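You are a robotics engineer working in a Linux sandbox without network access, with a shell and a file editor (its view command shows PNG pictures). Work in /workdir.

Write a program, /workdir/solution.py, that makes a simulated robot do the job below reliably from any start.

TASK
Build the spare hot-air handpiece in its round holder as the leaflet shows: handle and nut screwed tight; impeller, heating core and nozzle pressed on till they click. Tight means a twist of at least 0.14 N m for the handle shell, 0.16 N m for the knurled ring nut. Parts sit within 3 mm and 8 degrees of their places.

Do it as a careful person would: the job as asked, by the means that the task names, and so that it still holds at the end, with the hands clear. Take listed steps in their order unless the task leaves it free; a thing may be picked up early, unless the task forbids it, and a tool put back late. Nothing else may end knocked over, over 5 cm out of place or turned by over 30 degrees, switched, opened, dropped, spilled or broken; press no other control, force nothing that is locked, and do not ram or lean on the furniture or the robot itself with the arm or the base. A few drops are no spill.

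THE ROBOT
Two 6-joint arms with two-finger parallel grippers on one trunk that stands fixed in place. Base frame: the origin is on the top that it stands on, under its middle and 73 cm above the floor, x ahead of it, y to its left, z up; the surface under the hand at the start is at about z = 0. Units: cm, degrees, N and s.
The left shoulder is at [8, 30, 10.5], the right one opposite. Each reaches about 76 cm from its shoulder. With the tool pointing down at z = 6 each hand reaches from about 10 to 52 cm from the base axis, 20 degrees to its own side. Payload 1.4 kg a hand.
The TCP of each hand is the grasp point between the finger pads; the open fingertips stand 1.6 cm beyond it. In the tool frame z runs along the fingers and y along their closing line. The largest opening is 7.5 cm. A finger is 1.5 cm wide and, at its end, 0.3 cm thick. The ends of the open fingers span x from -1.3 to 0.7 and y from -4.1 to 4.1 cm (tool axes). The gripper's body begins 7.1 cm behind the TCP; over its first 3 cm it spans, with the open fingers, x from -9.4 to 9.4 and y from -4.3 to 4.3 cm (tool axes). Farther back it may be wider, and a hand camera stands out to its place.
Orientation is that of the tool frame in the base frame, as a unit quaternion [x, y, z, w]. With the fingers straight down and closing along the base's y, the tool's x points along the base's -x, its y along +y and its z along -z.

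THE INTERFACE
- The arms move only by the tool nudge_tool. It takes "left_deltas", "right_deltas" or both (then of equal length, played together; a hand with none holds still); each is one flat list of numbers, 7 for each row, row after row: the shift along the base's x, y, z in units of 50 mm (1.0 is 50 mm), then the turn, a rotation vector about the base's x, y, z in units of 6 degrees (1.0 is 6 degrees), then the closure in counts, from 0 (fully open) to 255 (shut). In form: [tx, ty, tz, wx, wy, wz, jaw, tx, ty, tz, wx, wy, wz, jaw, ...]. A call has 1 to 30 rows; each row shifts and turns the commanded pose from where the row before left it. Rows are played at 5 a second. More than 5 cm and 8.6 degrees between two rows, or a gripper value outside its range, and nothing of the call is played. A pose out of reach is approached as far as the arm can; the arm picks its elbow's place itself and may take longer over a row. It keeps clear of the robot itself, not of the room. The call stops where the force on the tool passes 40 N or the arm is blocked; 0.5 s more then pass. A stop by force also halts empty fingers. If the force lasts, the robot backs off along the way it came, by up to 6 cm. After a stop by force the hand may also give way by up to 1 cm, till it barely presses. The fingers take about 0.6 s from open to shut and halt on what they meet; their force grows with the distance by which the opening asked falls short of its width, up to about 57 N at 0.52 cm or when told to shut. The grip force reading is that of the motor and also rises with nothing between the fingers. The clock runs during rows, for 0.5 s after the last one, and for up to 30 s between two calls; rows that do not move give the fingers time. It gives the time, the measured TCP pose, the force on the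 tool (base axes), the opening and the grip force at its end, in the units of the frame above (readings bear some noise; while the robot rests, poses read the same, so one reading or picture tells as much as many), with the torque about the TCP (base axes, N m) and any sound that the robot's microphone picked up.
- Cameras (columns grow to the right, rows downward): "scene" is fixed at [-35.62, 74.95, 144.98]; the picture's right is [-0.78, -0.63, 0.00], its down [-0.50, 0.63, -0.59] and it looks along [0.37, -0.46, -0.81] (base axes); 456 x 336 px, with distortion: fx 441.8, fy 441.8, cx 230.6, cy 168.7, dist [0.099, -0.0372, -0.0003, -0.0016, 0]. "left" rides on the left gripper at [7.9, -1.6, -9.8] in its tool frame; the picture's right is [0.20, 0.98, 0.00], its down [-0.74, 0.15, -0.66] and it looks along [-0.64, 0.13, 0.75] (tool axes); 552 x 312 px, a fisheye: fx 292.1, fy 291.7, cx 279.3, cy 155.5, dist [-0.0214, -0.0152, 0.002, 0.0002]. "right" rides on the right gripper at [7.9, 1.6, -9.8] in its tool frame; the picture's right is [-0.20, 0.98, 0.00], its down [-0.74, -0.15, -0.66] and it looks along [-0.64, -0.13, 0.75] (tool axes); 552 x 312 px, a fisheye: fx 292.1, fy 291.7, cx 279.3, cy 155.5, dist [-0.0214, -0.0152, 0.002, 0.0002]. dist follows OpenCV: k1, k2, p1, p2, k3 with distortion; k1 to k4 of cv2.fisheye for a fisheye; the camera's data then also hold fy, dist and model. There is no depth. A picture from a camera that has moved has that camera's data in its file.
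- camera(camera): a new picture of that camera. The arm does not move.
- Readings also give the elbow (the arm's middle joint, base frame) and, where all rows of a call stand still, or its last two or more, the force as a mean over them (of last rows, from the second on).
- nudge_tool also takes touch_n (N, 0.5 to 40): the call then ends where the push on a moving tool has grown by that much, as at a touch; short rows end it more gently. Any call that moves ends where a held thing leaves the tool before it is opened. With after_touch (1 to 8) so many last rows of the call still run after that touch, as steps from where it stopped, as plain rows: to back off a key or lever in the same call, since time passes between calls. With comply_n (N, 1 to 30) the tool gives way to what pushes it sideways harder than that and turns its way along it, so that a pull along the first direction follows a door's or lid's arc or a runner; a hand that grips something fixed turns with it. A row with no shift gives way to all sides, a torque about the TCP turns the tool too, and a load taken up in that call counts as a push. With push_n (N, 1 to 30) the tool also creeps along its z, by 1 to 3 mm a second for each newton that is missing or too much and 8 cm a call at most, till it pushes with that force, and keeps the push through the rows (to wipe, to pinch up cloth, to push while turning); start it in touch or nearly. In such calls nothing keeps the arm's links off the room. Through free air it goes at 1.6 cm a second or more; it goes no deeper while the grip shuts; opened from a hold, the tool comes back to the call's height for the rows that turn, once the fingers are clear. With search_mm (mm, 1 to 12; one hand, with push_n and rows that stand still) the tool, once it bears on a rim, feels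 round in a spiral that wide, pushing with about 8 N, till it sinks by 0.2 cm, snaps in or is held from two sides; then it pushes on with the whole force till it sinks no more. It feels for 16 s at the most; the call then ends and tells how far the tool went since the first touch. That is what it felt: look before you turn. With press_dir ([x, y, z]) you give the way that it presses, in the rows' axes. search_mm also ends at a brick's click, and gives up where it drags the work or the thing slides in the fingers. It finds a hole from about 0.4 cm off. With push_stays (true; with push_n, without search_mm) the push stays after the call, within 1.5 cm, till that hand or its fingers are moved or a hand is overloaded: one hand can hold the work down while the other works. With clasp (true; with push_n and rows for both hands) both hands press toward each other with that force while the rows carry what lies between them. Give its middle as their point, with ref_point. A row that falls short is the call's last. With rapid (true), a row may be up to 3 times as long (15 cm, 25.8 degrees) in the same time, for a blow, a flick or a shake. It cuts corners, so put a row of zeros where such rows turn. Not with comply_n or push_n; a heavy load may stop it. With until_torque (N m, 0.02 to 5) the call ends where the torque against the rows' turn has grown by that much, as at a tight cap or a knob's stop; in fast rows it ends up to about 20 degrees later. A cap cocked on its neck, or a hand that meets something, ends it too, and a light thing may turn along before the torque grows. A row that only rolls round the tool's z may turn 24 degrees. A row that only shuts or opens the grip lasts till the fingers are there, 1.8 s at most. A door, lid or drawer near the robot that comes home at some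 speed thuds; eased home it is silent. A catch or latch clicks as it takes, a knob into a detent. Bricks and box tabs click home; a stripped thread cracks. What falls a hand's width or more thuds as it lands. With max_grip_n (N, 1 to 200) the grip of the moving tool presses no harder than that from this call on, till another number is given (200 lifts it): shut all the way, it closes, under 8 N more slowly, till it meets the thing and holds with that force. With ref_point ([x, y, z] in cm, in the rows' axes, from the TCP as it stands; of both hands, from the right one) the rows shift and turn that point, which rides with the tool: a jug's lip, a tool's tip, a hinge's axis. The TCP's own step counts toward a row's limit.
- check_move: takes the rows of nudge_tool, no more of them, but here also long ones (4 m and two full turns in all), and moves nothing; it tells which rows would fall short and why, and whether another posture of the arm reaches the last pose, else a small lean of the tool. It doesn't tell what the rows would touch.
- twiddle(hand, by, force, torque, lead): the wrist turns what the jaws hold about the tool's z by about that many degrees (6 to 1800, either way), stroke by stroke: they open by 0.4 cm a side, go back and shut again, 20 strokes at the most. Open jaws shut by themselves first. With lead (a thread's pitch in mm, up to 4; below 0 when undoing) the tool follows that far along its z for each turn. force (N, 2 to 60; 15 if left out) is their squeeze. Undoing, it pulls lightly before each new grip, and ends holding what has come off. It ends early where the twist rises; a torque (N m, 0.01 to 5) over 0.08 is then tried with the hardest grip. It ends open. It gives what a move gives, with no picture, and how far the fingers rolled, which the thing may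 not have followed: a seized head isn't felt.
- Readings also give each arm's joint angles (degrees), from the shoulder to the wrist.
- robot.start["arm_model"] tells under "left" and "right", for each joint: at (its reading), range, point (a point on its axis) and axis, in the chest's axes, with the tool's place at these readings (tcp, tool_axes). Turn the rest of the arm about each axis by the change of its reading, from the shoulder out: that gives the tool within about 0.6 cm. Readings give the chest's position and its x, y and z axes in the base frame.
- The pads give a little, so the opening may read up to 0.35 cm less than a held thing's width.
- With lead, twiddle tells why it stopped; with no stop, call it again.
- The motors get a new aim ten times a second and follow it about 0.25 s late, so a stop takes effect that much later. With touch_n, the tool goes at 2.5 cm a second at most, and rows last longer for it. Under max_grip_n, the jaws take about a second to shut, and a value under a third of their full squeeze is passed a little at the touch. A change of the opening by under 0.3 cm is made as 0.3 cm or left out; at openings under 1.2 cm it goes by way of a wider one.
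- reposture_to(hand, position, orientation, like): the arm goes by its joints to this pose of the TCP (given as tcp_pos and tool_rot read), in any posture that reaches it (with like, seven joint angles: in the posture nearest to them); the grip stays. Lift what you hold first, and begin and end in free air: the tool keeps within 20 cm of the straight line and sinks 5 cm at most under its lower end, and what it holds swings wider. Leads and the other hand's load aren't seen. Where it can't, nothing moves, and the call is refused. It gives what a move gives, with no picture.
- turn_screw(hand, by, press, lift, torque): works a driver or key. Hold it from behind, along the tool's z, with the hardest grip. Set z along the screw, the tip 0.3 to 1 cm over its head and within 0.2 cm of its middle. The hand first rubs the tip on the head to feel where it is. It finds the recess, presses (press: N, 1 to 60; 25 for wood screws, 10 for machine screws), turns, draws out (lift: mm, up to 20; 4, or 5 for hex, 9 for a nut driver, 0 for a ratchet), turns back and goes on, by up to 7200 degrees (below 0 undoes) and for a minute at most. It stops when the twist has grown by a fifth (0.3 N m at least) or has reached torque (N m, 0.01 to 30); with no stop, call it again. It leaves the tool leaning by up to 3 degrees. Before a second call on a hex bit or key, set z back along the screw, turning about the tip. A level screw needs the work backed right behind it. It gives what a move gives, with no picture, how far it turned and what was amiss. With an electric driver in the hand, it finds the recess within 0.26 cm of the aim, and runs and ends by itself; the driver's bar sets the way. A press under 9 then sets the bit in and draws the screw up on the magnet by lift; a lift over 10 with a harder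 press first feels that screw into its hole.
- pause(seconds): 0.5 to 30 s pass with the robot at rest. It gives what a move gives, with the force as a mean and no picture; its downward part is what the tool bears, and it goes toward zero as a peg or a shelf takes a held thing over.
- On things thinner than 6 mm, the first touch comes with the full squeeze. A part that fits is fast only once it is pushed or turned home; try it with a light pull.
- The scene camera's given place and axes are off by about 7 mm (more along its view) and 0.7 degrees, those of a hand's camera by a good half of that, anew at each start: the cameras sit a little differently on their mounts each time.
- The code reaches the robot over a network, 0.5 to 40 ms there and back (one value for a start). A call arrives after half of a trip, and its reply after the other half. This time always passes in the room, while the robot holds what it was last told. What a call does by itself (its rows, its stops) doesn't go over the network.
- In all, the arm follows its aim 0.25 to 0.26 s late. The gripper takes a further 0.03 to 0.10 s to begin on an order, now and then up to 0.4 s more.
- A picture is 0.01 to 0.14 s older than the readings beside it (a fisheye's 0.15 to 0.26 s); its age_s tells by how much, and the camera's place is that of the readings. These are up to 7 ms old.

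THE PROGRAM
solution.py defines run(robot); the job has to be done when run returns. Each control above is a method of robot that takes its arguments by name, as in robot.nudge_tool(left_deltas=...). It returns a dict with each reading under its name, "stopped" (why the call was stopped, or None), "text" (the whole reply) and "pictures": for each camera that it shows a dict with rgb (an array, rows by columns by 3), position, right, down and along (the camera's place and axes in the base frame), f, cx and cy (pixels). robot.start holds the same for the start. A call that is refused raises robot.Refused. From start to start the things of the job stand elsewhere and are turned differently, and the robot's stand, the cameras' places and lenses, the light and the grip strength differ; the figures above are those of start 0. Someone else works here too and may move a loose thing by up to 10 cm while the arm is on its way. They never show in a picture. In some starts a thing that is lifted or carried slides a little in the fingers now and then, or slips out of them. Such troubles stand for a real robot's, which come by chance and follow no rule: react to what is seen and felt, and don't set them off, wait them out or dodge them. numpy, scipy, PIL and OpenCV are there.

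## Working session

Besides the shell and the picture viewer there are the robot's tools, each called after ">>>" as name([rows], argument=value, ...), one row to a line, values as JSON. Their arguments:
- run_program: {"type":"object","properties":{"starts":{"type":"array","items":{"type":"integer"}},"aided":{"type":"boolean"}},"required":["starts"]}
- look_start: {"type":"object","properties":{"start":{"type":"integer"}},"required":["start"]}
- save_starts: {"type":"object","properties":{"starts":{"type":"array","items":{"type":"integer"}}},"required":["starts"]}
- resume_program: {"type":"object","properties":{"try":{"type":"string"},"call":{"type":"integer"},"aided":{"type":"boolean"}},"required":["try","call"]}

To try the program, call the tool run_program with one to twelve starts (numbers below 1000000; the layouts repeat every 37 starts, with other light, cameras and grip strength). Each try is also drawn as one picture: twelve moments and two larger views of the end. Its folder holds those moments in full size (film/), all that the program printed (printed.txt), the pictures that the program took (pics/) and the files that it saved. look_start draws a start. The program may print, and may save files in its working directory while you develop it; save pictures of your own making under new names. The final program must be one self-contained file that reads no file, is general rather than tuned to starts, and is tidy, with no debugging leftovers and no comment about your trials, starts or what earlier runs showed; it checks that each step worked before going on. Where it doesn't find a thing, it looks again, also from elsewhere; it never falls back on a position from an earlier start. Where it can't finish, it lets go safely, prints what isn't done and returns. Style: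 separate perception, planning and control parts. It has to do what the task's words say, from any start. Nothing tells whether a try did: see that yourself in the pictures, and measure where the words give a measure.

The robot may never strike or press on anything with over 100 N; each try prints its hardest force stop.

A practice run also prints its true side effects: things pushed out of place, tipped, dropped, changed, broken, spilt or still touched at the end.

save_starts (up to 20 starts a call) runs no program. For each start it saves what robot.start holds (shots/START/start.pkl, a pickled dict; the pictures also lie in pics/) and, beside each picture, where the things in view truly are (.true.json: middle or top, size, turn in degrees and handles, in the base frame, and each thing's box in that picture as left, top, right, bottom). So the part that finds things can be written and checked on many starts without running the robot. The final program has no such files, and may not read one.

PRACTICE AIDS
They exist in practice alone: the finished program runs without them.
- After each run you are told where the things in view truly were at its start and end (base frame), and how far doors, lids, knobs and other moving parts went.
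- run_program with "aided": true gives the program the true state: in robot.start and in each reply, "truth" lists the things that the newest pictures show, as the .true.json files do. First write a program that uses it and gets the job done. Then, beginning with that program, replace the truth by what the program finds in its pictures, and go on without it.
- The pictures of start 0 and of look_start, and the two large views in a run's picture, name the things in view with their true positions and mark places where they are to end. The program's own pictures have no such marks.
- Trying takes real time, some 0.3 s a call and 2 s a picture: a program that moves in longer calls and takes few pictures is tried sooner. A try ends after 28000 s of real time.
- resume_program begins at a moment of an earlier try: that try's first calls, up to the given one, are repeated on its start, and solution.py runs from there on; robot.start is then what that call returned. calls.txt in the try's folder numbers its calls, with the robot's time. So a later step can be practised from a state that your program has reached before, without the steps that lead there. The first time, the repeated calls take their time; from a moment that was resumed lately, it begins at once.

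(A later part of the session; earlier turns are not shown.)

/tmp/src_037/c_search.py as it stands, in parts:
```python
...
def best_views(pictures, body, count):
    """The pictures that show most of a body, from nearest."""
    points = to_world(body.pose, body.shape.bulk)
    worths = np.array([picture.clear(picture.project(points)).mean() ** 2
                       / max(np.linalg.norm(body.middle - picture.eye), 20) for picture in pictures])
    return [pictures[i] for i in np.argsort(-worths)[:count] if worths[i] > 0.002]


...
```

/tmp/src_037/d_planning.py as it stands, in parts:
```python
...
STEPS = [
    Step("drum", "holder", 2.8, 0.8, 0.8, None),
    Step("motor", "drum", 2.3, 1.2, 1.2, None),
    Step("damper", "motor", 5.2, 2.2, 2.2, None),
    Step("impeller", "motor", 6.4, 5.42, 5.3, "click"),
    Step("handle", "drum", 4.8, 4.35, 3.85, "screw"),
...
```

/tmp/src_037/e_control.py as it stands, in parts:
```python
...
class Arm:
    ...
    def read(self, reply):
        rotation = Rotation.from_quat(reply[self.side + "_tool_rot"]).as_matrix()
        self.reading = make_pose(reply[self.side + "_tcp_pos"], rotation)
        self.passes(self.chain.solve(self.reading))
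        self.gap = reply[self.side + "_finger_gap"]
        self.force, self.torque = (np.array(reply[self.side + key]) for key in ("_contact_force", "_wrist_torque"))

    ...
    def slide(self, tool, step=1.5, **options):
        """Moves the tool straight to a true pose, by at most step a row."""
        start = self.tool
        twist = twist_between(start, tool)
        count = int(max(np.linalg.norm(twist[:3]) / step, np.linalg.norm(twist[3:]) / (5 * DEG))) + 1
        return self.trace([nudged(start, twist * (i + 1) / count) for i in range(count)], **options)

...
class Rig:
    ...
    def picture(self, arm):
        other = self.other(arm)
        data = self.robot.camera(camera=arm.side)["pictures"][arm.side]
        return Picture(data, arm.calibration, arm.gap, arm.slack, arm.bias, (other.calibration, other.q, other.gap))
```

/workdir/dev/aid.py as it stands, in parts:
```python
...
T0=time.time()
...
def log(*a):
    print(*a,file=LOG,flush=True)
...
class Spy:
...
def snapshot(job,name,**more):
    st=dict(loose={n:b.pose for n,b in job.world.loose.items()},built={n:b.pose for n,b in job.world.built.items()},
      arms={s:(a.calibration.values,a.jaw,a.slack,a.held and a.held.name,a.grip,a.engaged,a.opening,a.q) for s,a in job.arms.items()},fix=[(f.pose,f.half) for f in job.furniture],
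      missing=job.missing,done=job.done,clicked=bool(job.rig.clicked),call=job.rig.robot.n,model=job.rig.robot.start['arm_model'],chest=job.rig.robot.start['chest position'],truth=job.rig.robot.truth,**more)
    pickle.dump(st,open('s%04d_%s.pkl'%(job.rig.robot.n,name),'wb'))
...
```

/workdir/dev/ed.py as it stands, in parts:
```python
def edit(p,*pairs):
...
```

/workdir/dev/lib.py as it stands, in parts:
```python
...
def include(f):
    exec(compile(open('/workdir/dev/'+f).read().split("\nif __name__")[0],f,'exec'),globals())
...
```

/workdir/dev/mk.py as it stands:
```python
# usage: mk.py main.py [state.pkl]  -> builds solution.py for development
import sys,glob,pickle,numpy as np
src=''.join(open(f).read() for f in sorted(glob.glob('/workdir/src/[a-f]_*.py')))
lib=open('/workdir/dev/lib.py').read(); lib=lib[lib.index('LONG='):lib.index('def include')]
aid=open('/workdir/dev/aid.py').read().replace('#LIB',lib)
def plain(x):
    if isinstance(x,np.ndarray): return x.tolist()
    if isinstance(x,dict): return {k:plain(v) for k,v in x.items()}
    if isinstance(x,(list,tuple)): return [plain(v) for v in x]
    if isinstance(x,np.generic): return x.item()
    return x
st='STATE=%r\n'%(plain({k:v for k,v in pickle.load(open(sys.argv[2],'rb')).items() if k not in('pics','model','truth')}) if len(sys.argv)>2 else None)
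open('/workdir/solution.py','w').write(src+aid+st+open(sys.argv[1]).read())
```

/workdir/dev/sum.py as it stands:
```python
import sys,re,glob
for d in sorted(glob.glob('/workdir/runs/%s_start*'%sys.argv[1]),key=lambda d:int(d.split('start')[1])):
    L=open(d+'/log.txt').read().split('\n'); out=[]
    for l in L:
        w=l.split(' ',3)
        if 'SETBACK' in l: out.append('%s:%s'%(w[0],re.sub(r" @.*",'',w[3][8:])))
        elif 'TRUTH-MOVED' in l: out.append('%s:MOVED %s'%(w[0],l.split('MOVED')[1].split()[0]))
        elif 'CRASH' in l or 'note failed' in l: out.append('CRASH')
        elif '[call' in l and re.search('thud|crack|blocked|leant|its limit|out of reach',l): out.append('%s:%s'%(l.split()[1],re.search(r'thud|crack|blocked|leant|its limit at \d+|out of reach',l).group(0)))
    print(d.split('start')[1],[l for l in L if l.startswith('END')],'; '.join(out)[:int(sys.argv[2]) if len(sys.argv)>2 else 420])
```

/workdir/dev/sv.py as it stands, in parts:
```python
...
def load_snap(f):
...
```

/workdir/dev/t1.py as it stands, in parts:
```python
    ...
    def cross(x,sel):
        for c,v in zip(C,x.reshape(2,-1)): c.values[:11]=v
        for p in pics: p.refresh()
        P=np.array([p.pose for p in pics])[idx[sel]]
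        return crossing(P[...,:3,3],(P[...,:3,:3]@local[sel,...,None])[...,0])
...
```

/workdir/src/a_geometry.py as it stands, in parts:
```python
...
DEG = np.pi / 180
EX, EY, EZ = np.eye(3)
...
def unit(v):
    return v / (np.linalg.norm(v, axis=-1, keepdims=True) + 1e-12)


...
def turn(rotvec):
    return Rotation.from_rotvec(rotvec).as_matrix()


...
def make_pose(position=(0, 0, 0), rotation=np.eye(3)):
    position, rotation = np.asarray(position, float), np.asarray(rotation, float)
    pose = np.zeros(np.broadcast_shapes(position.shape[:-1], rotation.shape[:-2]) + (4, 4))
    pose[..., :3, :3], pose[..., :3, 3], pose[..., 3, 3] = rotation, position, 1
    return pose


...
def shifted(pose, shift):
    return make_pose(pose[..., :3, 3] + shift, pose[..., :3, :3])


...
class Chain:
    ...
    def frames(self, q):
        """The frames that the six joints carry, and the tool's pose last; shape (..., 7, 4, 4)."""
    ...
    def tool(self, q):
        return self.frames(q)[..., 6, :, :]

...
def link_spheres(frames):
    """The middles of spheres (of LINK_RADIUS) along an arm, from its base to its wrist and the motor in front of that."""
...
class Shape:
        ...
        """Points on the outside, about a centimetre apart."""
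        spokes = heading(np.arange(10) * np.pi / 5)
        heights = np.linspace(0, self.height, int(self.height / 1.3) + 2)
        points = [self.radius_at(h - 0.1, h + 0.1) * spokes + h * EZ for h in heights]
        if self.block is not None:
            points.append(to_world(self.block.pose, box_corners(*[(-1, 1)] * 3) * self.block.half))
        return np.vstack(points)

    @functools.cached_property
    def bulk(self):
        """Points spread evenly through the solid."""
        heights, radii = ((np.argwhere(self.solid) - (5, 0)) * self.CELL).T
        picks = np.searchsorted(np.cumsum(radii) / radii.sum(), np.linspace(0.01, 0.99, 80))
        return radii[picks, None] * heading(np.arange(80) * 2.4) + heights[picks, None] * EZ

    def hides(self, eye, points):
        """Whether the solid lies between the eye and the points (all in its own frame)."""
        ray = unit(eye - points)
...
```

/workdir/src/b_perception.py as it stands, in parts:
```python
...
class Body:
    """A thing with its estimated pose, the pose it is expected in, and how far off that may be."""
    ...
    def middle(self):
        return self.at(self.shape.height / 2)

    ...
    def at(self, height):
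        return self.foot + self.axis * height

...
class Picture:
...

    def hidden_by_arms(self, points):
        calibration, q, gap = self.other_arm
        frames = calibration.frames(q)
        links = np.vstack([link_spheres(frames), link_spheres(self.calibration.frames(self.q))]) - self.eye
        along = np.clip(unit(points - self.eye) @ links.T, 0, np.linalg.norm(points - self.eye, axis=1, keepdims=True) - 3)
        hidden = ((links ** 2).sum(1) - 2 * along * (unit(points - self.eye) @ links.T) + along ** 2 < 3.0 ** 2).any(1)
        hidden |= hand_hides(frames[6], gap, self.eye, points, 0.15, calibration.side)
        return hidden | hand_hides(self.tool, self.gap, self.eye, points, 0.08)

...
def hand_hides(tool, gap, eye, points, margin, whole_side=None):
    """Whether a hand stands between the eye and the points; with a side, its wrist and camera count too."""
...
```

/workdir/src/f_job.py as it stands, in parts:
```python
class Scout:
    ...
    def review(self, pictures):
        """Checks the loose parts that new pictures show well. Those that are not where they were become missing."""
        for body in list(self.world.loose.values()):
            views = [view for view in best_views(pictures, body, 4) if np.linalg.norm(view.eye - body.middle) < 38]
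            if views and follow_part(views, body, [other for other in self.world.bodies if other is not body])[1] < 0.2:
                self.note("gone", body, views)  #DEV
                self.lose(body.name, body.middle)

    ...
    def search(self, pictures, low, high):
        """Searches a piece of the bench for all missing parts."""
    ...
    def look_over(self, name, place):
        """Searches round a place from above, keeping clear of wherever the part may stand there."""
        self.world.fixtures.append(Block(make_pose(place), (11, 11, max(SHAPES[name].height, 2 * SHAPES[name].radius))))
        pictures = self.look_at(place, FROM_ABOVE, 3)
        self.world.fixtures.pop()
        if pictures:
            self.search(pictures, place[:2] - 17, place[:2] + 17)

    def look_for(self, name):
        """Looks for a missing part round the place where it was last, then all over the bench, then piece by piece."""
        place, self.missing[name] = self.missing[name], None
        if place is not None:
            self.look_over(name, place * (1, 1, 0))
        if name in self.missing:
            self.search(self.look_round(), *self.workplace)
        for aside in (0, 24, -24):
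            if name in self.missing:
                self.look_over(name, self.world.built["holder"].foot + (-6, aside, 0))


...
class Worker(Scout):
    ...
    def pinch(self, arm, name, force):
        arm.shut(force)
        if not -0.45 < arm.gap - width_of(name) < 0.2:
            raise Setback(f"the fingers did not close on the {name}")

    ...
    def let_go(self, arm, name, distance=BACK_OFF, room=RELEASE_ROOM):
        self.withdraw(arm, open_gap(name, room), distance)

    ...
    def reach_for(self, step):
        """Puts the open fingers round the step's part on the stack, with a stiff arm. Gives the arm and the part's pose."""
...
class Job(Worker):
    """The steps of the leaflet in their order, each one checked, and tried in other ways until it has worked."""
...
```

```bash
cd /workdir; python dev/sum.py 038 600; cat dev/rel.py | head -30; python dev/rel.py 038 | tail -20; grep -h "LEAN\|MET" runs/038_start*/log.txt | cut -c1-200
```

```text
51 ["END ['nozzle'] 14 t=1459 w=1090"] 296:MOVED nozzle; 516:MOVED core; 517:MOVED core; 518:a part is not where it was; 928:a part is not where it was; 971:MOVED nozzle
54 ["END ['nozzle'] 14 t=1292 w=1022"] 862:MOVED nozzle; 866:the nozzle has shifted
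55 ["END ['nozzle'] 14 t=1320 w=1027"] 865:MOVED nozzle
56 ["END ['nozzle'] 14 t=1386 w=1061"] 76:MOVED drum; 78:a part is not where it was; 843:thud; 843:the guard slipped out of the left hand; 917:MOVED nozzle
74 ["END ['nozzle'] 14 t=1346 w=1043"] 482:MOVED core; 484:a part is not where it was; 904:MOVED nozzle
76 ["END ['nozzle'] 14 t=1603 w=1132"] 578:the barrel slipped out of the left hand; 589:a part is not where it was; 592:out of reach; 593:out of reach; 594:out of reach; 595:out of reach; 596:out of reach; 597:out of reach; 598:out of reach; 599:out of reach; 602:out of reach; 603:out of reach; 604:out of reach; 605:out of reach; 606:out of reach; 607:out of reach; 608:out of reach; 609:out of reach; 610:out of reach; 611:out of reach; 612:out of reach; 613:out of reach; 614:out of reach; 615:out of reach; 616:out of reach; 617:out of reach; 619:out of reach; 620:out of reach; 621:out of reach; 622:out of reach; 623:out of reach; 6
77 ["END ['nozzle'] 14 t=1369 w=1076"] 249:MOVED handle; 421:MOVED trim; 875:MOVED nozzle; 884:MOVED nozzle
79 ["END ['nozzle'] 14 t=1382 w=1033"] 203:MOVED impeller; 205:a part is not where it was; 900:MOVED nozzle
85 ["END ['nozzle'] 14 t=1392 w=1071"] 969:MOVED nozzle
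import sys,re,glob,numpy as np
np.set_printoptions(precision=1,suppress=True,linewidth=200)
num=lambda s: np.array([float(x) for x in s.split()])
lim=float(sys.argv[2]) if len(sys.argv)>2 else 2.0
allrel=[]
for d in sorted(glob.glob('runs/%s_start*'%sys.argv[1]),key=lambda s:int(s.split('start')[1])):
    L=open(d+'/log.txt').read().split('\n'); out=[]; pend=[]
    for l in L:
        m=re.match(r'(\d+) t=\d+ w=\d+ (measure|HEIGHT) (\w+) z (\S+) tilt \S+ err \[(.*?)\].*sup \[(.*?)\]',l)
        if not m: continue
        if m[2]=='measure': pend.append((m[1],m[3],num(m[5]),num(m[6])))
        else:
            e=num(m[5]); 
            if pend:
                r=np.array([p[2]-e*(1,1,0) for p in pend]); blind=np.mean([p[3][1]<0.35 for p in pend])
                k=np.linalg.norm(r[1:,:2].mean(0) if len(r)>1 else r[0,:2]); allrel.append((k,blind>0.5,abs(r[:,2].mean()),m[3],len(r)))
                if k>lim or len(r)>3: out.append('%s:%s n%d %s%s'%(pend[0][0],m[3],len(r),r[1:].mean(0) if len(r)>1 else r[0],' blind' if blind>0.5 else ''))
            pend=[]
    print(d.split('start')[1],'gauge',e[:2],'|',' ; '.join(out))
for b in (False,True):
    v=np.array([(a[0],a[2],a[4]) for a in allrel if a[1]==b]); print('blind' if b else 'seen',len(v),'xy',np.percentile(v[:,0],[50,90,100]),'z',np.percentile(v[:,1],[50,90,100]),'n',v[:,2].mean())
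import collections; print(collections.Counter(a[3] for a in allrel if a[1]))
51 gauge [1.6 3.7] | 
54 gauge [ 1.2 -8.2] | 269:handle n2 [ 2.2 -0.8 -1.7] blind ; 433:trim n2 [ 3.5  2.5 -0.5]
55 gauge [-3.5 -5.6] | 386:sleeve n2 [-0.5  2.2  1.8]
56 gauge [-3.8  6.5] | 
74 gauge [-1.7 -3.3] | 
76 gauge [6.4 2.1] | 430:trim n2 [ 2.4 -1.5  0.6]
77 gauge [-11.7   6.5] | 255:handle n2 [-0.8  1.9 -2.1] ; 460:core n2 [-1.  -2.2  2.3] blind
79 gauge [-11.9   4.8] | 
85 gauge [  5.8 -12.4] | 
seen 110 xy [0.7 1.6 4.3] z [0.7 1.4 2.1] n 2.0
blind 16 xy [0.8 1.9 2.4] z [1.  1.3 2.3] n 2.125
Counter({'handle': 7, 'core': 4, 'barrel': 3, 'damper': 2})
```

View /workdir/runs/038_start76/film.png

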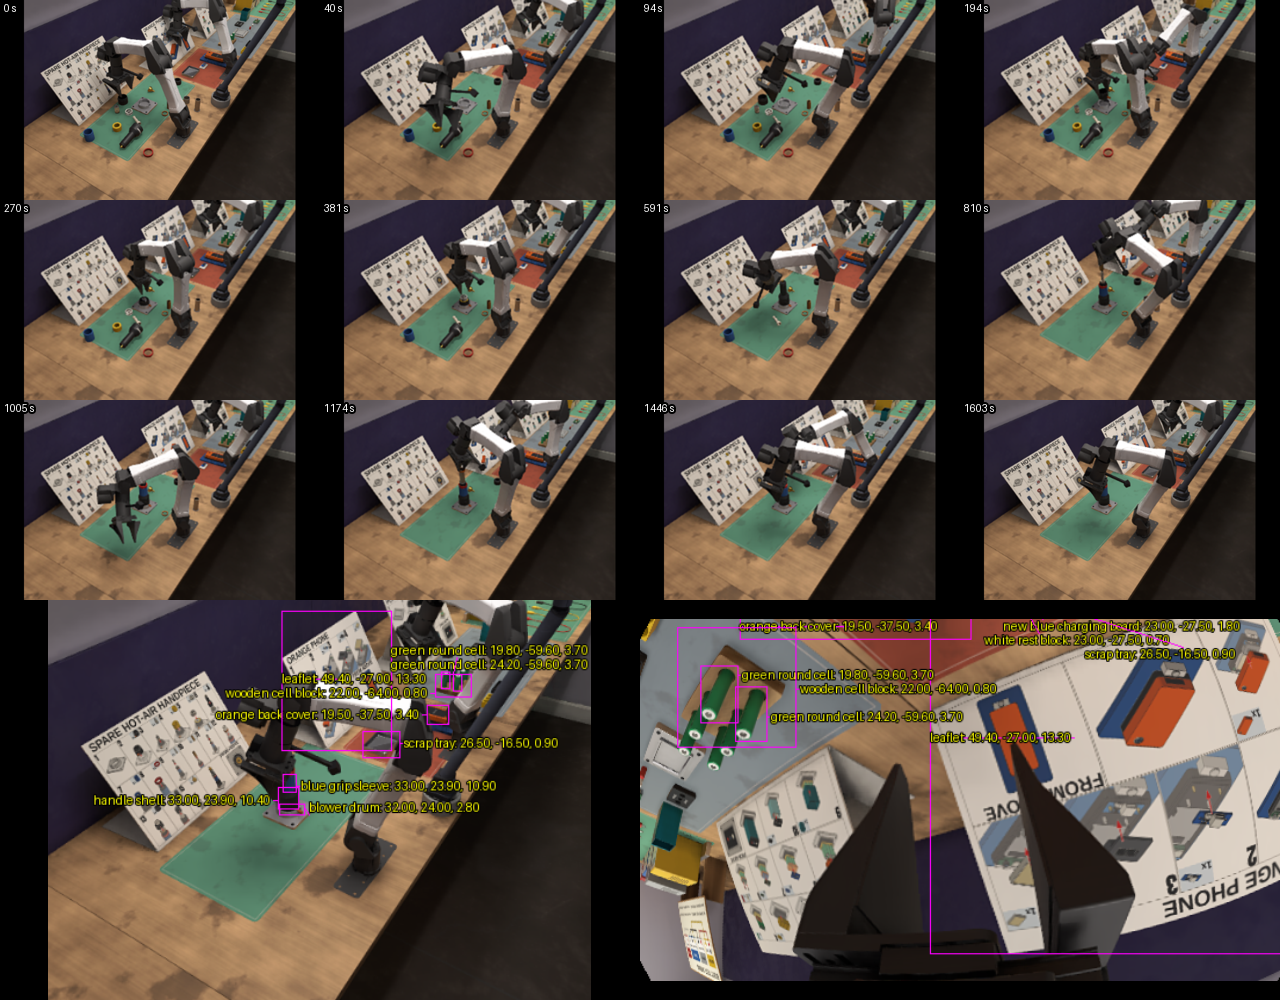

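```bash
cd /workdir; awk '{n=$1; if(n=="[call")n=$2; if (n+0>=566 && n+0<=600 || n+0>=650 && n+0<=700 || ($0 ~ /^ /&&0)) print}' runs/038_start76/log.txt | cut -c1-330 | head -50; grep -c "out of reach" runs/038_start76/log.txt; grep "out of reach" runs/038_start76/log.txt | tail -2 | cut -c1-400
```

```text
568 t=834 w=717 HEIGHT mica z 17.12 tilt 0.4/0 err [5.1 1.9 1.2] | rel [-0.3  0. ] sup [0.76 0.51 0.77 0.51] play [0.1 0.2] exp 17.05 worth 0.76
568 t=834 w=717 done mica
568 t=834 w=719 PLAN barrel cost 1.7 left early 0.0 skew 0 from [ 8. 12.  4.] tool [ 0.45 -0.45 -0.77] -> [ 0.64 -0.   -0.77] to [34. 24. 16.]
572 t=845 w=722 take barrel z 0.00 tilt 0.1/0 err [5.9 0.7 0. ] moved [ 1.  -0.2  0.   0.  -0.  -0. ] worth 0.70
577 t=852 w=724 gripped 2.46 2.56 [ 0.2 -1.  -0.3  0.2  0.2  0. ]
   [call 578 t=855] {} STOP | stopped in row 4 (left hand): the held thing left the tool; the commanded pose is now the measured one
578 t=855 w=725 SETBACK the barrel slipped out of the left hand @ ['put_on', 'take', 'slide', 'trace', 'play']
586 t=872 w=731 gone insulator z 0.02 tilt 0.0/0 err [5.6 0.7 0.2] [20.96 23.67  0.42]
586 t=872 w=732 found barrel z -0.00 tilt 0.0/0 err [ 5.8  1.3 -0. ] [ 9.08 12.13  3.7 ]
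586 t=872 w=732 found insulator z 1.63 tilt 90.8/0 err [-250.9 -187.1   12.2] [-4.69  4.89  1.62]
586 t=872 w=734 PLAN barrel cost 1.9 left early 0.0 skew 0 from [ 9. 12.  4.] tool [-0.32 -0.56 -0.77] -> [ 0.64 -0.   -0.77] to [34. 24. 16.]
589 t=880 w=737 take barrel z -0.00 tilt 0.0/0 err [ 5.5  1.4 -0. ] moved [-0.3  0.1  0.   0.   0.   0. ] worth 0.77
589 t=880 w=737 gone insulator z 1.63 tilt 90.8/0 err [-250.9 -187.1   12.2] [-4.69  4.89  1.62]
589 t=880 w=737 SETBACK a part is not where it was @ ['put_on', 'take']
   [call 592 t=888] {}  | left hand out of reach, approached as far as the arm can: row 11 (row 11: the arm would meet the robot's body; short by 0.5 cm and 5.0 degrees)
   [call 593 t=890] {}  | left hand out of reach, approached as far as the arm can: row 7 (row 7: the arm would meet the robot's body; short by 1.0 cm and 7.0 degrees)
   [call 594 t=892] {}  | left hand out of reach, approached as far as the arm can: row 7 (row 7: the arm would meet the robot's body; short by 1.7 cm and 7.0 degrees)
   [call 595 t=894] {}  | left hand out of reach, approached as far as the arm can: row 6 (row 6: the arm would meet the robot's body; short by 1.4 cm and 5.0 degrees)
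   [call 596 t=897] {}  | left hand out of reach, approached as far as the arm can: row 8 (row 8: the arm would meet the robot's body; short by 0.5 cm and 7.0 degrees)
   [call 597 t=898] {}  | left hand out of reach, approached as far as the arm can: row 2 (row 2: the arm would meet the robot's body; short by 0.1 cm and 3.0 degrees)
   [call 598 t=899] {}  | left hand out of reach, approached as far as the arm can: row 3 (row 3: the arm would meet the robot's body; short by 0.3 cm and 5.0 degrees)
   [call 599 t=902] {}  | left hand out of reach, approached as far as the arm can: row 9 (row 9: the arm would meet the robot's body; short by 1.0 cm and 7.0 degrees)
42
   [call 635 t=968] {}  | right hand out of reach, approached as far as the arm can: row 1 (row 1: the arm would meet the robot's body; short by 1.2 cm and 2.0 degrees)
   [call 636 t=969] {}  | right hand out of reach, approached as far as the arm can: row 2 (row 2: the arm would meet the robot's body; short by 1.5 cm and 5.0 degrees)
```

```bash
cd /workdir; ls runs/038_start76/ | grep -E "v05[78]|v06[0-9]"; awk '{n=$1; if (n+0>=600 && n+0<=720) print}' runs/038_start76/log.txt | cut -c1-200 | head -12; cp runs/038_start76/v0586_gone_insulator.jpg /tmp/a.jpg; grep -h " gone " runs/03[5-8]_start*/log.txt | cut -c1-110
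```

```text
v0572_take_barrel.jpg
v0586_found_barrel.jpg
v0586_found_insulator.jpg
v0586_gone_insulator.jpg
v0589_gone_insulator.jpg
v0589_take_barrel.jpg
702 t=1070 w=834 found insulator z 0.02 tilt 0.0/0 err [5.6 0.8 0.2] [20.96 23.68  0.42]
702 t=1070 w=836 PLAN barrel cost 1.9 left early 0.0 skew 0 from [ 9. 12.  4.] tool [-0.32 -0.56 -0.77] -> [ 0.64 -0.   -0.77] to [34. 24. 16.]
706 t=1092 w=841 take barrel z -0.00 tilt 0.0/0 err [ 4.9  1.  -0. ] moved [-0.9 -0.3  0.   0.  -0.   0. ] worth 0.71
710 t=1098 w=843 gripped 2.51 2.56 [-0.5  0.3 -1.7  0.5 -0.1 -0.2]
712 t=1105 w=846 STOP [-1.8   1.88  2.16]
715 t=1110 w=850 slid [-1.   0.2 -0.3 -0.1 -0.4  0. ]
715 t=1110 w=850 measure barrel z 25.62 tilt 3.0/3 err [6.  1.3 0.1] | rel [ 21.  -19.5] sup [0.7  0.49 0.65 0.65] play [0.  0.3]
118 t=187 w=351 gone handle z 2.90 tilt 92.3/98 err [ 78.7 -58.    2.3] [27.07  2.8   2.63]
118 t=187 w=351 gone nozzle z 1.94 tilt 114.9/115 err [34.8  4.8  0.6] [12.68  4.38  1.16]
586 t=872 w=731 gone insulator z 0.02 tilt 0.0/0 err [5.6 0.7 0.2] [20.96 23.67  0.42]
589 t=880 w=737 gone insulator z 1.63 tilt 90.8/0 err [-250.9 -187.1   12.2] [-4.69  4.89  1.62]
```

View /tmp/a.jpg

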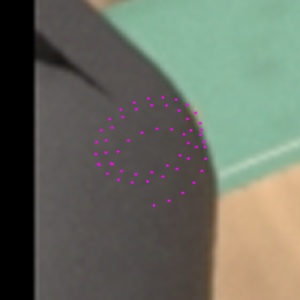

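```bash
cd /workdir; export OMP_NUM_THREADS=1 OPENBLAS_NUM_THREADS=1; cat > /tmp/e.py <<'E'
exec(open('dev/ed.py').read())
edit('b_perception.py',(('''    def hidden_by_arms(self, points):''','''    @functools.cached_property
    def mask'''),'''    def hidden_by_links(self, points, radius):
        calibration, q, _ = self.other_arm
        links = np.vstack([link_spheres(calibration.frames(q)), link_spheres(self.calibration.frames(self.q))]) - self.eye
        ahead = unit(points - self.eye) @ links.T
        along = np.clip(ahead, 0, np.linalg.norm(points - self.eye, axis=1, keepdims=True) - 3)
        return ((links ** 2).sum(1) - 2 * along * ahead + along ** 2 < radius ** 2).any(1)

    def hidden_by_arms(self, points):
        calibration, q, gap = self.other_arm
        hidden = self.hidden_by_links(points, 3.0) | hand_hides(self.tool, self.gap, self.eye, points, 0.08)
        return hidden | hand_hides(calibration.tool(q), gap, self.eye, points, 0.15, calibration.side)

'''))
edit('f_job.py',('''            views = [view for view in best_views(pictures, body, 4) if np.linalg.norm(view.eye - body.middle) < 38]
''','''            views = [view for view in best_views(pictures, body, 4)
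                     if np.linalg.norm(view.eye - body.middle) < 38 and not view.hidden_by_links(body.middle[None], 5.5).any()]
'''),
('''        """Searches round a place from above, keeping clear of wherever the part may stand there."""
''','''        """Searches round a place from above, keeping clear of wherever the part may stand there."""
        place = np.r_[np.clip(place[:2], *self.workplace), 0]
'''),
('''            self.search(pictures, place[:2] - 17, place[:2] + 17)''','''            self.search(pictures, *np.clip([place[:2] - 17, place[:2] + 17], *self.workplace))'''),
('''            self.look_over(name, place * (1, 1, 0))''','''            self.look_over(name, place)'''))
E
python /tmp/e.py; grep -n "def link_spheres" -A14 src/a_geometry.py; cat > /tmp/t.py <<'E'
exec(open('/workdir/dev/lib.py').read()); include('sv.py')
st,cal,pics,W=load_snap('runs/038_start76/s0586_gone*'); b=Body(*st['body'][:2])
for p in pics: print([bool(p.hidden_by_links(b.middle[None],r)[0]) for r in (3,3.5,4,4.5,5,5.5)])
n=h=0
for f in sorted(glob.glob('runs/038_start*/s*_take*'))[::3]:
    st,cal,pics,W=load_snap(f); p=pics[0]
    L=np.vstack([link_spheres(p.calibration.frames(p.q))])-p.eye
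    for b in W.loose.values():
        if best_views([p],b,1) and np.linalg.norm(p.eye-b.middle)<38: n+=1; h+=p.hidden_by_links(b.middle[None],5.5)[0]
print(n,h,np.linalg.norm(L,axis=1).min())
E
python /tmp/t.py
```

```text
186:def link_spheres(frames):
187-    """The middles of spheres (of LINK_RADIUS) along an arm, from its base to its wrist and the motor in front of that."""
188-    joints, spheres = frames[..., :5, :3, 3], []
189-    for i, count in enumerate((3, 5, 5, 3)):
190-        share = np.linspace(0, 1, count + 1)[1:, None]
191-        spheres.append(joints[..., i:i + 1, :] * (1 - share) + joints[..., i + 1:i + 2, :] * share)
192-    return np.concatenate(spheres + [to_world(frames[..., 4, :, :], np.outer((3.6, 7.2), EX))], -2)
193-
194-
195-def box_corners(x, y, z):
196-    return np.array(list(itertools.product(x, y, z)), float)
197-
198-
199-class Hull:
200-    """A convex piece of the hand: its faces hide things, points on its skin are checked for collisions."""
[False, False, True, True, True, True]
154 0 12.587450545074482
```

```bash
cd /workdir; cat > dev/lean.py <<'E'
def run(robot):
    job=Job(Spy(robot))
    do=job.do
    key=int(abs(robot.start['left_tcp_pos'][2])*100)
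    def tilt(step):
        do(step)
        if step.name in ('trim','barrel'):
            s=[x for x in STEPS if x.name=='sleeve'][0]
            arm,seen=job.reach_for(s); job.pinch(arm,'sleeve',20)
            drum=job.world.built['drum']; piv=drum.at(0.9); a=11*DEG
            ax=arm.tool[:3,1] if step.name=='trim' else np.cross(EZ,arm.tool[:3,1])
            t=unit(ax*(1,1,0))*a
            arm.slide(make_pose(piv+2.64*a*EZ,turn(t))@make_pose(-piv)@arm.tool,0.3,rests=3,touch_n=20)
            arm.slide(shifted(arm.tool,-0.3*EZ),0.2,rests=3,touch_n=8)
            job.let_go(arm,'sleeve',3.5); job.rig.picture(arm)
            log('TILTED',step.name,[(x['name'][:6],x['tilt']) for x in job.rig.robot.last.get('truth',[]) if x['name'] in('handle shell','blue grip sleeve')])
    job.do=tilt
    try: job.run()
    except Exception:
        log('CRASH',traceback.format_exc()); snapshot(job,'crash')
    log('END',job.done[-1:],len(job.done),'t=%.0f w=%.0f'%(job.rig.robot.last['t'],time.time()-T0))
E
grep -n "class Spy" -A40 dev/aid.py | cut -c1-220; python dev/mk.py dev/lean.py
```

```text
13:class Spy:
14-    def __init__(s,robot): s.r=robot; s.start=robot.start; s.Refused=robot.Refused; s.truth={}; s.n=0; s.job=None; s.last=robot.start; s.when={}; s.upd(robot.start)
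15-    def upd(s,r):
16-        for t in r.get('truth') or []:
17-            n=SHORT.get(t['name'],t['name']); o=s.truth.get(n); s.truth[n]=t
18-            if s.job and o and n in SHAPES and n in s.job.world.loose:
19-                d=np.subtract(t['centre'],o['centre'])
20-                if np.linalg.norm(d)>0.35 and np.linalg.norm(s.job.world.loose[n].middle-t['centre'])>0.35+(n=='drum'): log('%d t=%.0f TRUTH-MOVED'%(s.n,s.last['t']),n,o['centre'],'->',t['centre'],'tilt',o['tilt'],t['
21-            s.when[n]=s.n
22-        if r.get('truth') is not None: s.seen=[SHORT.get(t['name']) for t in r['truth']]
23-        elif not hasattr(s,'seen'): s.seen=[]
24-    def __getattr__(s,k):
25-        def f(**kw):
26-            r=getattr(s.r,k)(**kw); s.n+=1; s.upd(r)
27-            if k!='camera':
28-                s.last=r
29-                extra=[l for l in r['text'].split('\n') if not l.startswith(('t:','left_','right_','chest','left joints allow','right joints allow','stops so far')) and l.strip()]
30-                if extra or r['stopped']: log('   [call %d t=%.0f]'%(s.n,r['t']),{a:b for a,b in kw.items() if 'deltas' not in a},'STOP' if r['stopped'] else '','|',' / '.join(extra)[:300])
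31-            return r
32-        return f
33-def pack(p):
34-    return dict(rgb=cv2.imencode('.png',p.rgb)[1],focal=p.focal,centre=p.centre,lens=p.lens,q=p.q,play=p.play,gap=p.gap,side=p.calibration.side,other=p.other_arm[1:])
35-def snapshot(job,name,**more):
36-    st=dict(loose={n:b.pose for n,b in job.world.loose.items()},built={n:b.pose for n,b in job.world.built.items()},
37-      arms={s:(a.calibration.values,a.jaw,a.slack,a.held and a.held.name,a.grip,a.engaged,a.opening,a.q) for s,a in job.arms.items()},fix=[(f.pose,f.half) for f in job.furniture],
38-      missing=job.missing,done=job.done,clicked=bool(job.rig.clicked),call=job.rig.robot.n,model=job.rig.robot.start['arm_model'],chest=job.rig.robot.start['chest position'],truth=job.rig.robot.truth,**more)
39-    pickle.dump(st,open('s%04d_%s.pkl'%(job.rig.robot.n,name),'wb'))
40-def note(self,kind,*w):
41-    try: note2(self,kind,*w)
42-    except Exception: log('note failed',traceback.format_exc())
43-def note2(self,kind,*w):
44-    spy=self.rig.robot; spy.job=self
45-    def tr(b):
46-        t=spy.truth.get(b.name)
47-        if t is None: return '%s z %.2f tilt %.1f'%(b.name,b.foot[2],angle_between(b.axis,EZ)/DEG)
48-        T=truth_pose(t); m=T[:3,3]+T[:3,2]*b.shape.height/2
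49-        return '%s z %.2f tilt %.1f/%s err %s%s'%(b.name,b.foot[2],angle_between(b.axis,EZ)/DEG,t['tilt'],((b.middle-m)*10).round(1),' yaw %.0f'%(wrap(azimuth(b.pose[:3,0])-azimuth(T[:3,0]))/DEG) if b.name=='drum' els
50-    head='%d t=%.0f w=%.0f %s'%(spy.n,spy.last['t'],time.time()-T0,kind)
51-    if kind=='take':
52-        n,p,b,tw,worth=w; log(head,tr(b),'moved',fmt(tw),'worth %.2f'%worth)
53-        cv2.imwrite('v%04d_take_%s.jpg'%(spy.n,n),draw(p,[b],around=b.middle,half=b.shape.reach*1.5,size=400))
```

```bash
cd /workdir; python - <<'E'
s=open('dev/lean.py').read()
s=s.replace("[(x['name'][:6],x['tilt']) for x in job.rig.robot.last.get('truth',[]) if x['name'] in('handle shell','blue grip sleeve')]","[(n,job.rig.robot.truth[n]['tilt'],job.rig.robot.truth[n]['centre']) for n in ('handle','sleeve')]")
open('dev/lean.py','w').write(s)
E
python dev/mk.py dev/lean.py
```

```text
(no output)
```

>>> run_program(starts=[75,78,81,84], aided=true)

```text
start 75: the program ran to its end; ended at 695 s after 476 calls; force stops 0; side effects: none; picture: runs/039_start75/film.png
truly, at the start (base frame, cm): blower drum middle [22.8, -4.5, 2.0], turned -167.0 degrees; blower motor middle [20.3, 18.9, 2.6], turned 133.0 degrees; yellow damper ring middle [35.9, 35.8, 1.4], turned -161.0 degrees; blue grip sleeve middle [39.1, 26.5, 2.5], turned 19.0 degrees; red trim ring middle [46.1, 10.6, 0.6], turned -169.0 degrees; mica sleeve middle [28.7, 11.5, 2.5], turned 84.0 degrees; steel barrel middle [34.4, -15.0, 3.7], turned -25.0 degrees; orange insulating ring middle [34.9, -7.2, 0.4], turned -152.0 degrees; perforated heat guard middle [12.8, -12.2, 1.6], turned 102.0 degrees; white impeller middle [40.9, -7.0, 0.7], turned -80.0 degrees; handle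 shell middle [20.6, 8.2, 2.3], turned -29.0 degrees; ceramic heating core middle [40.9, 13.0, 0.9], turned 89.0 degrees; knurled ring nut middle [42.1, -16.1, 1.4], turned 54.0 degrees; brass nozzle middle [20.9, -18.0, 1.1], turned 23.0 degrees; scrap tray middle [26.5, -36.5, 0.9], turned -90.0 degrees; leaflet middle [49.4, -47.0, 13.3], turned -90.0 degrees
truly, at the end (base frame, cm): blower drum middle [32.0, 4.0, 2.8], turned -93.0 degrees; blue grip sleeve middle [33.0, 3.9, 10.9], turned -25.0 degrees; red trim ring middle [33.0, 3.9, 14.0], turned 176.0 degrees; mica sleeve middle [28.7, 11.5, 2.5], turned 84.0 degrees; steel barrel middle [34.4, -15.0, 3.7], turned -25.0 degrees; orange insulating ring middle [34.9, -7.2, 0.4], turned -152.0 degrees; perforated heat guard middle [12.8, -12.2, 1.6], turned 102.0 degrees; handle shell middle [33.0, 3.9, 10.4], turned 43.0 degrees; ceramic heating core middle [40.9, 13.0, 0.9], turned 89.0 degrees; knurled ring nut middle [42.1, -16.1, 1.4], turned 54.0 degrees; brass nozzle middle [20.9, -18.0, 1.1], turned 23.0 degrees; scrap tray middle [26.5, -36.5, 0.9], turned -90.0 degrees; new blue charging board middle [23.0, -47.5, 1.8], turned -90.0 degrees; white rest block middle [23.0, -47.5, 0.7], turned -90.0 degrees; orange back cover middle [19.5, -57.5, 3.4], turned -90.0 degrees; leaflet middle [49.4, -47.0, 13.3], turned -90.0 degrees
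Stopped, as a pose is out of the left arm's reach. Not done: trim, core, mica, barrel, insulator, nut, guard, nozzle

start 78: the program ran to its end; ended at 1539 s after 1042 calls; force stops 0; side effects: none; picture: runs/039_start78/film.png
truly, at the start (base frame, cm): blower drum middle [14.3, 51.2, 2.0], turned 18.0 degrees; blower motor middle [27.1, 48.3, 2.6], turned -64.0 degrees; yellow damper ring middle [25.2, 61.1, 1.4], turned 21.0 degrees; blue grip sleeve middle [16.3, 60.6, 2.5], turned 62.0 degrees; red trim ring middle [16.3, 40.0, 0.6], turned -54.0 degrees; mica sleeve middle [15.5, 21.5, 2.5], turned -162.0 degrees; steel barrel middle [29.9, 20.3, 3.7], turned 112.0 degrees; orange insulating ring middle [12.5, 4.2, 0.4], turned 148.0 degrees; perforated heat guard middle [23.3, 35.4, 1.6], turned 95.0 degrees; white impeller middle [41.0, 62.8, 0.7], turned 84.0 degrees; handle shell middle [42.4, 44.1, 6.6], turned -104.0 degrees; ceramic heating core middle [24.6, 27.9, 0.9], turned -133.0 degrees; knurled ring nut middle [43.0, 35.4, 1.4], turned 121.0 degrees; brass nozzle middle [29.6, 8.8, 1.1], turned -96.0 degrees; leaflet middle [49.6, -17.1, 13.3], turned -89.0 degrees; orange back cover middle [19.5, -27.5, 3.4], turned -90.0 degrees
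truly, at the end (base frame, cm): blower drum middle [32.0, 34.0, 2.8], turned -92.0 degrees; blue grip sleeve middle [33.0, 34.0, 10.9], turned -1.0 degrees; red trim ring middle [33.0, 33.9, 14.0], turned -71.0 degrees; steel barrel middle [33.0, 33.9, 19.7], turned 125.0 degrees; perforated heat guard middle [33.1, 33.9, 19.3], turned 65.0 degrees; handle shell middle [33.0, 33.9, 10.4], turned 59.0 degrees; knurled ring nut middle [33.0, 33.9, 16.3], turned 47.0 degrees; brass nozzle middle [33.1, 34.0, 24.1], turned -127.0 degrees; orange back cover middle [19.5, -27.5, 3.4], turned -90.0 degrees; green round cell middle [24.2, -49.6, 3.7], turned -90.0 degrees; green round cell middle [19.8, -49.6, 3.7], turned -90.0 degrees; wooden cell block middle [22.0, -54.0, 0.8], turned -90.0 degrees; new blue charging board middle [23.0, -17.5, 1.8], turned -90.0 degrees; white rest block middle [23.0, -17.5, 0.7], turned -90.0 degrees; green round cell middle [19.8, -58.4, 3.7], turned -90.0 degrees; yellow cell spacer middle [6.5, -48.0, 1.1], turned -90.0 degrees
Trying again, as the left hand's fingers met something.
Trying again, as the stack leans.

start 81: the program ran to its end; ended at 1648 s after 1106 calls; force stops 0; side effects: none; picture: runs/039_start81/film.png
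truly, at the start (base frame, cm): blower drum middle [56.3, 55.0, 2.0], turned -126.0 degrees; blower motor middle [15.2, 49.5, 2.6], turned -162.0 degrees; yellow damper ring middle [18.6, 63.3, 1.4], turned 72.0 degrees; blue grip sleeve middle [26.4, 39.4, 2.5], turned -43.0 degrees; red trim ring middle [33.8, 35.1, 0.6], turned -84.0 degrees; mica sleeve middle [13.4, 28.0, 2.5], turned -1.0 degrees; steel barrel middle [6.3, 9.0, 3.7], turned 102.0 degrees; orange insulating ring middle [38.6, -1.8, 0.4], turned -70.0 degrees; perforated heat guard middle [29.7, 2.0, 1.6], turned 37.0 degrees; white impeller middle [35.1, 58.6, 0.7], turned -118.0 degrees; handle shell middle [29.5, 49.9, 2.3], turned -142.0 degrees; ceramic heating core middle [10.6, 0.8, 0.9], turned -140.0 degrees; knurled ring nut middle [26.2, 14.8, 1.4], turned 179.0 degrees; brass nozzle middle [22.6, 29.6, 1.1], turned 22.0 degrees; leaflet middle [49.4, -27.0, 13.3], turned -90.0 degrees; new blue charging board middle [23.0, -27.5, 1.8], turned -90.0 degrees
truly, at the end (base frame, cm): blower drum middle [32.0, 24.0, 2.8], turned -92.0 degrees; blue grip sleeve middle [33.0, 24.0, 10.9], turned -117.0 degrees; red trim ring middle [33.0, 23.9, 14.0], turned -85.0 degrees; steel barrel middle [33.0, 24.0, 19.7], turned -81.0 degrees; perforated heat guard middle [33.1, 24.0, 19.3], turned 83.0 degrees; handle shell middle [33.0, 23.9, 10.4], turned 44.0 degrees; knurled ring nut middle [33.0, 23.9, 16.3], turned -174.0 degrees; brass nozzle middle [33.1, 24.0, 24.1], turned -163.0 degrees; orange back cover middle [19.5, -37.5, 3.4], turned -90.0 degrees; new blue charging board middle [23.0, -27.5, 1.8], turned -90.0 degrees; white rest block middle [23.0, -27.5, 0.7], turned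 -90.0 degrees; leaflet middle [49.4, -27.0, 13.3], turned -90.0 degrees; green round cell middle [24.2, -59.6, 3.7], turned -90.0 degrees; scrap tray middle [26.5, -16.5, 0.9], turned -90.0 degrees; green round cell middle [19.8, -59.6, 3.7], turned -90.0 degrees; wooden cell block middle [22.0, -64.0, 0.8], turned -90.0 degrees
Trying again, as the stack leans.
Trying again, as there is no free way for the left arm.
Trying again, as there is no free way for the left arm.
Trying again, as there is no free way for the left arm.

start 84: the program ran to its end; ended at 715 s after 482 calls; force stops 0; side effects: none; picture: runs/039_start84/film.png
truly, at the start (base frame, cm): blower drum middle [8.7, -14.2, 2.0], turned -152.0 degrees; blower motor middle [17.4, -0.9, 2.6], turned 134.0 degrees; yellow damper ring middle [19.4, 17.4, 1.4], turned 126.0 degrees; blue grip sleeve middle [34.8, 12.4, 2.5], turned 82.0 degrees; red trim ring middle [20.9, -9.5, 0.6], turned -16.0 degrees; mica sleeve middle [30.2, -12.9, 2.5], turned -18.0 degrees; steel barrel middle [43.6, -15.1, 3.7], turned 24.0 degrees; orange insulating ring middle [33.8, -24.1, 0.4], turned 101.0 degrees; perforated heat guard middle [28.3, -25.4, 1.6], turned -92.0 degrees; white impeller middle [32.6, 27.0, 0.7], turned 20.0 degrees; handle shell middle [49.4, 26.6, 2.3], turned 125.0 degrees; ceramic heating core middle [40.2, -2.8, 0.9], turned -118.0 degrees; knurled ring nut middle [43.0, -26.0, 1.4], turned -173.0 degrees; brass nozzle middle [35.5, -30.1, 1.1], turned 61.0 degrees; scrap tray middle [26.5, -46.5, 0.9], turned -90.0 degrees; leaflet middle [49.4, -57.0, 13.3], turned -90.0 degrees
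truly, at the end (base frame, cm): blower drum middle [32.0, -6.0, 2.8], turned -92.0 degrees; blue grip sleeve middle [33.0, -6.1, 10.9], turned 67.0 degrees; red trim ring middle [33.0, -6.1, 14.0], turned -32.0 degrees; mica sleeve middle [30.2, -12.9, 2.5], turned -18.0 degrees; steel barrel middle [43.6, -15.1, 3.7], turned 24.0 degrees; orange insulating ring middle [33.8, -24.1, 0.4], turned 101.0 degrees; perforated heat guard middle [28.3, -25.4, 1.6], turned -92.0 degrees; handle shell middle [33.0, -6.1, 10.4], turned 31.0 degrees; ceramic heating core middle [19.9, 3.6, 0.9], turned -112.0 degrees; knurled ring nut middle [43.0, -26.0, 1.4], turned -173.0 degrees; brass nozzle middle [35.5, -30.1, 1.1], turned 61.0 degrees; scrap tray middle [26.5, -46.5, 0.9], turned -90.0 degrees; new blue charging board middle [23.0, -57.5, 1.8], turned -90.0 degrees; white rest block middle [23.0, -57.5, 0.7], turned -90.0 degrees; leaflet middle [49.4, -57.0, 13.3], turned -90.0 degrees; orange back cover middle [19.5, -67.5, 3.4], turned -90.0 degrees
Stopped, as a pose is out of the right arm's reach. Not done: trim, core, mica, barrel, insulator, nut, guard, nozzle
```

```bash
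cd /workdir; for k in 78 81; do echo == $k; grep -n -A7 "TILTED" runs/039_start$k/log.txt | cut -c1-190 | head -3; grep -E "TILTED|LEAN|SETBACK|MET" runs/039_start$k/log.txt | cut -c1-230; done
```

```text
== 78
103:TILTED trim [('handle', 9, [34.1, 34.7, 10.7]), ('sleeve', 9, [34.2, 34.8, 11.2])]
104-466 t=702 w=513 done trim
105-466 t=702 w=514 PLAN core cost 11.1 left early 0.0 skew 0 from [24. 28.  1.] tool [ 0.16  0.17 -0.97] -> [ 0.95  0.25 -0.17] to [33. 34. 16.]
TILTED trim [('handle', 9, [34.1, 34.7, 10.7]), ('sleeve', 9, [34.2, 34.8, 11.2])]
475 t=718 w=521 MET [-1.2 -0.3 -3.4  0.1  0.1  0.3] 1.85 6.48 [ 0.3  0.  15.3]
475 t=718 w=521 SETBACK the left hand's fingers met something @ ['put_on', 'take', 'close_in']
501 t=766 w=551 SETBACK the stack leans @ ['put_on', 'bring', 'measure', 'check_stack']
515 t=796 w=568 LEAN trim z 13.68 tilt 8.1/9 err [-6.5 -3.7 -0.3]
TILTED barrel [('handle', 9, [32.1, 33.1, 10.6]), ('sleeve', 9, [32.0, 33.0, 11.2])]
== 81
112:TILTED trim [('handle', 0, [33.0, 24.0, 10.4]), ('sleeve', 0, [33.1, 24.0, 10.9])]
113-527 t=796 w=572 done trim
114-527 t=796 w=576 PLAN core cost 22.1 left early None skew 0 from [10.  1.  1.] tool [-0.15 -0.13 -0.98] -> [ 0.1   0.17 -0.98] to [11. -5.  1.]
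TILTED trim [('handle', 0, [33.0, 24.0, 10.4]), ('sleeve', 0, [33.1, 24.0, 10.9])]
TILTED barrel [('handle', 9, [31.7, 23.6, 10.6]), ('sleeve', 9, [31.6, 23.6, 11.2])]
728 t=1079 w=748 SETBACK the stack leans @ ['put_on', 'bring', 'measure', 'check_stack']
743 t=1109 w=766 LEAN barrel z 16.29 tilt 10.2/10 err [-13.4   1.5   0.3]
743 t=1109 w=769 SETBACK there is no free way for the left arm @ ['recover', 'straighten', 'reach_for', 'regrip', 'approach', 'travel']
749 t=1128 w=779 LEAN barrel z 16.29 tilt 10.5/10 err [-15.2   3.4   0.3]
749 t=1128 w=781 SETBACK there is no free way for the left arm @ ['recover', 'straighten', 'reach_for', 'regrip', 'approach', 'travel']
755 t=1145 w=790 LEAN barrel z 16.29 tilt 10.3/10 err [-15.2   5.2   0.3]
755 t=1145 w=793 SETBACK there is no free way for the left arm @ ['recover', 'straighten', 'reach_for', 'regrip', 'approach', 'travel']
762 t=1165 w=804 LEAN barrel z 16.29 tilt 10.3/10 err [-15.2   5.2   0.3]
```

```bash
cd /workdir; grep -A9 "TILTED barrel" runs/039_start78/log.txt | cut -c1-200; echo; grep -B3 -A6 " MET " runs/039_start78/log.txt | cut -c1-220; echo; awk '{n=$1; if (n+0>=743 && n+0<=790) print}' runs/039_start81/log.txt | cut -c1-200; ls runs/039_start81 | grep -E "s07[2-6]"
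```

```text
TILTED barrel [('handle', 9, [32.1, 33.1, 10.6]), ('sleeve', 9, [32.0, 33.0, 11.2])]
705 t=1042 w=718 done barrel
705 t=1042 w=719 PLAN insulator cost 7.0 left early 0.0 skew 0 from [12.  4.  0.] tool [ 0.13 -0.48 -0.87] -> [ 0.5  -0.   -0.87] to [33. 34. 16.]
709 t=1052 w=726 take insulator z 0.02 tilt 0.0/0 err [-7.7 -3.8  0.2] moved [ 0.2 -0.5  0.  -0.  -0.   0. ] worth 0.51
715 t=1060 w=728 gripped 3.18 3.24 [ 0.4 -0.9 -0.4  0.1  0.1 -0.1]
717 t=1066 w=732 STOP [ 0.34 -0.    2.92]
720 t=1071 w=736 slid [-1.2  0.2  0.1 -0.5 -1.5  0.3]
720 t=1071 w=736 measure insulator z 27.44 tilt 2.5/1 err [-5.  -4.2  1.4] | rel [-6.5 -0.3] sup [0.56 0.77 0.8  0.65] play [0.1 0.2]
734 t=1081 w=744 slid [-0.1 -0.1 -0.1 -0.1 -0.4  0.1]
734 t=1081 w=744 measure insulator z 23.89 tilt 0.6/1 err [-4.9 -3.8  1.9] | rel [0.5 0.3] sup [0.56 0.73 0.64 0.67] play [0.1 0.2]

466 t=702 w=513 done trim
466 t=702 w=514 PLAN core cost 11.1 left early 0.0 skew 0 from [24. 28.  1.] tool [ 0.16  0.17 -0.97] -> [ 0.95  0.25 -0.17] to [33. 34. 16.]
469 t=711 w=519 take core z 1.07 tilt 93.2/94 err [-5.4 -3.6 -0.1] moved [ 0.4 -0.3 -0.2 -0.3  0.3 -0.1] worth 0.81
475 t=718 w=521 MET [-1.2 -0.3 -3.4  0.1  0.1  0.3] 1.85 6.48 [ 0.3  0.  15.3]
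475 t=718 w=521 SETBACK the left hand's fingers met something @ ['put_on', 'take', 'close_in']
   [call 478 t=723] {}  | left hand out of reach, approached as far as the arm can: row 13 (row 13: the arm would meet the robot's body; short by 0.8 cm and 7.0 degrees)
   [call 479 t=724] {}  | left hand out of reach, approached as far as the arm can: row 1 (row 1: the arm would meet the robot's body; short by 0.3 cm and 2.0 degrees)
485 t=739 w=533 found core z 1.12 tilt 93.6/94 err [-5.3 -3.6  0.2] [24.07 27.54  0.92]
485 t=739 w=535 PLAN core cost 14.5 left early 0.0 skew 0 from [24. 28.  1.] tool [ 0.28  0.29 -0.92] -> [ 0.81 -0.48 -0.34] to [33. 34. 16.]
488 t=746 w=537 take core z 1.15 tilt 94.2/94 err [-4.8 -2.7  0.2] moved [ 0.7  0.6  0.3  0.4 -0.3 -0.5] worth 0.64

743 t=1109 w=766 LEAN barrel z 16.29 tilt 10.2/10 err [-13.4   1.5   0.3]
743 t=1109 w=766 PRESS 4.24 left [ 0.28 -0.04 -0.96]
743 t=1109 w=769 SETBACK there is no free way for the left arm @ ['recover', 'straighten', 'reach_for', 'regrip', 'approach', 'travel']
749 t=1128 w=779 LEAN barrel z 16.29 tilt 10.5/10 err [-15.2   3.4   0.3]
749 t=1128 w=779 PRESS 4.64 left [ 0.33  0.12 -0.94]
749 t=1128 w=781 SETBACK there is no free way for the left arm @ ['recover', 'straighten', 'reach_for', 'regrip', 'approach', 'travel']
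755 t=1145 w=790 LEAN barrel z 16.29 tilt 10.3/10 err [-15.2   5.2   0.3]
755 t=1145 w=790 PRESS 5.63 left [ 0.17 -0.11 -0.98]
755 t=1145 w=793 SETBACK there is no free way for the left arm @ ['recover', 'straighten', 'reach_for', 'regrip', 'approach', 'travel']
762 t=1165 w=804 LEAN barrel z 16.29 tilt 10.3/10 err [-15.2   5.2   0.3]
762 t=1165 w=804 PRESS 5.66 left [ 0.49 -0.03 -0.87]
765 t=1171 w=807 take barrel z 16.34 tilt 10.0/10 err [-13.5   3.1   0.9] moved [0. 0. 0. 0. 0. 0.] worth 0.00
779 t=1188 w=817 PLAN insulator cost 8.3 left early 0.0 skew 0 from [37. 40.  0.] tool [ 0.17 -0.62 -0.77] -> [ 0.55  0.33 -0.77] to [32. 24. 16.]
782 t=1195 w=820 take insulator z 0.00 tilt 0.0/0 err [-17.    4.1   0. ] moved [-2.2 -0.9  0.  -0.   0.  -0. ] worth 0.73
s0728_setback.pkl
s0743_setback.pkl
s0749_setback.pkl
s0755_setback.pkl
s0765_take_barrel.pkl
```

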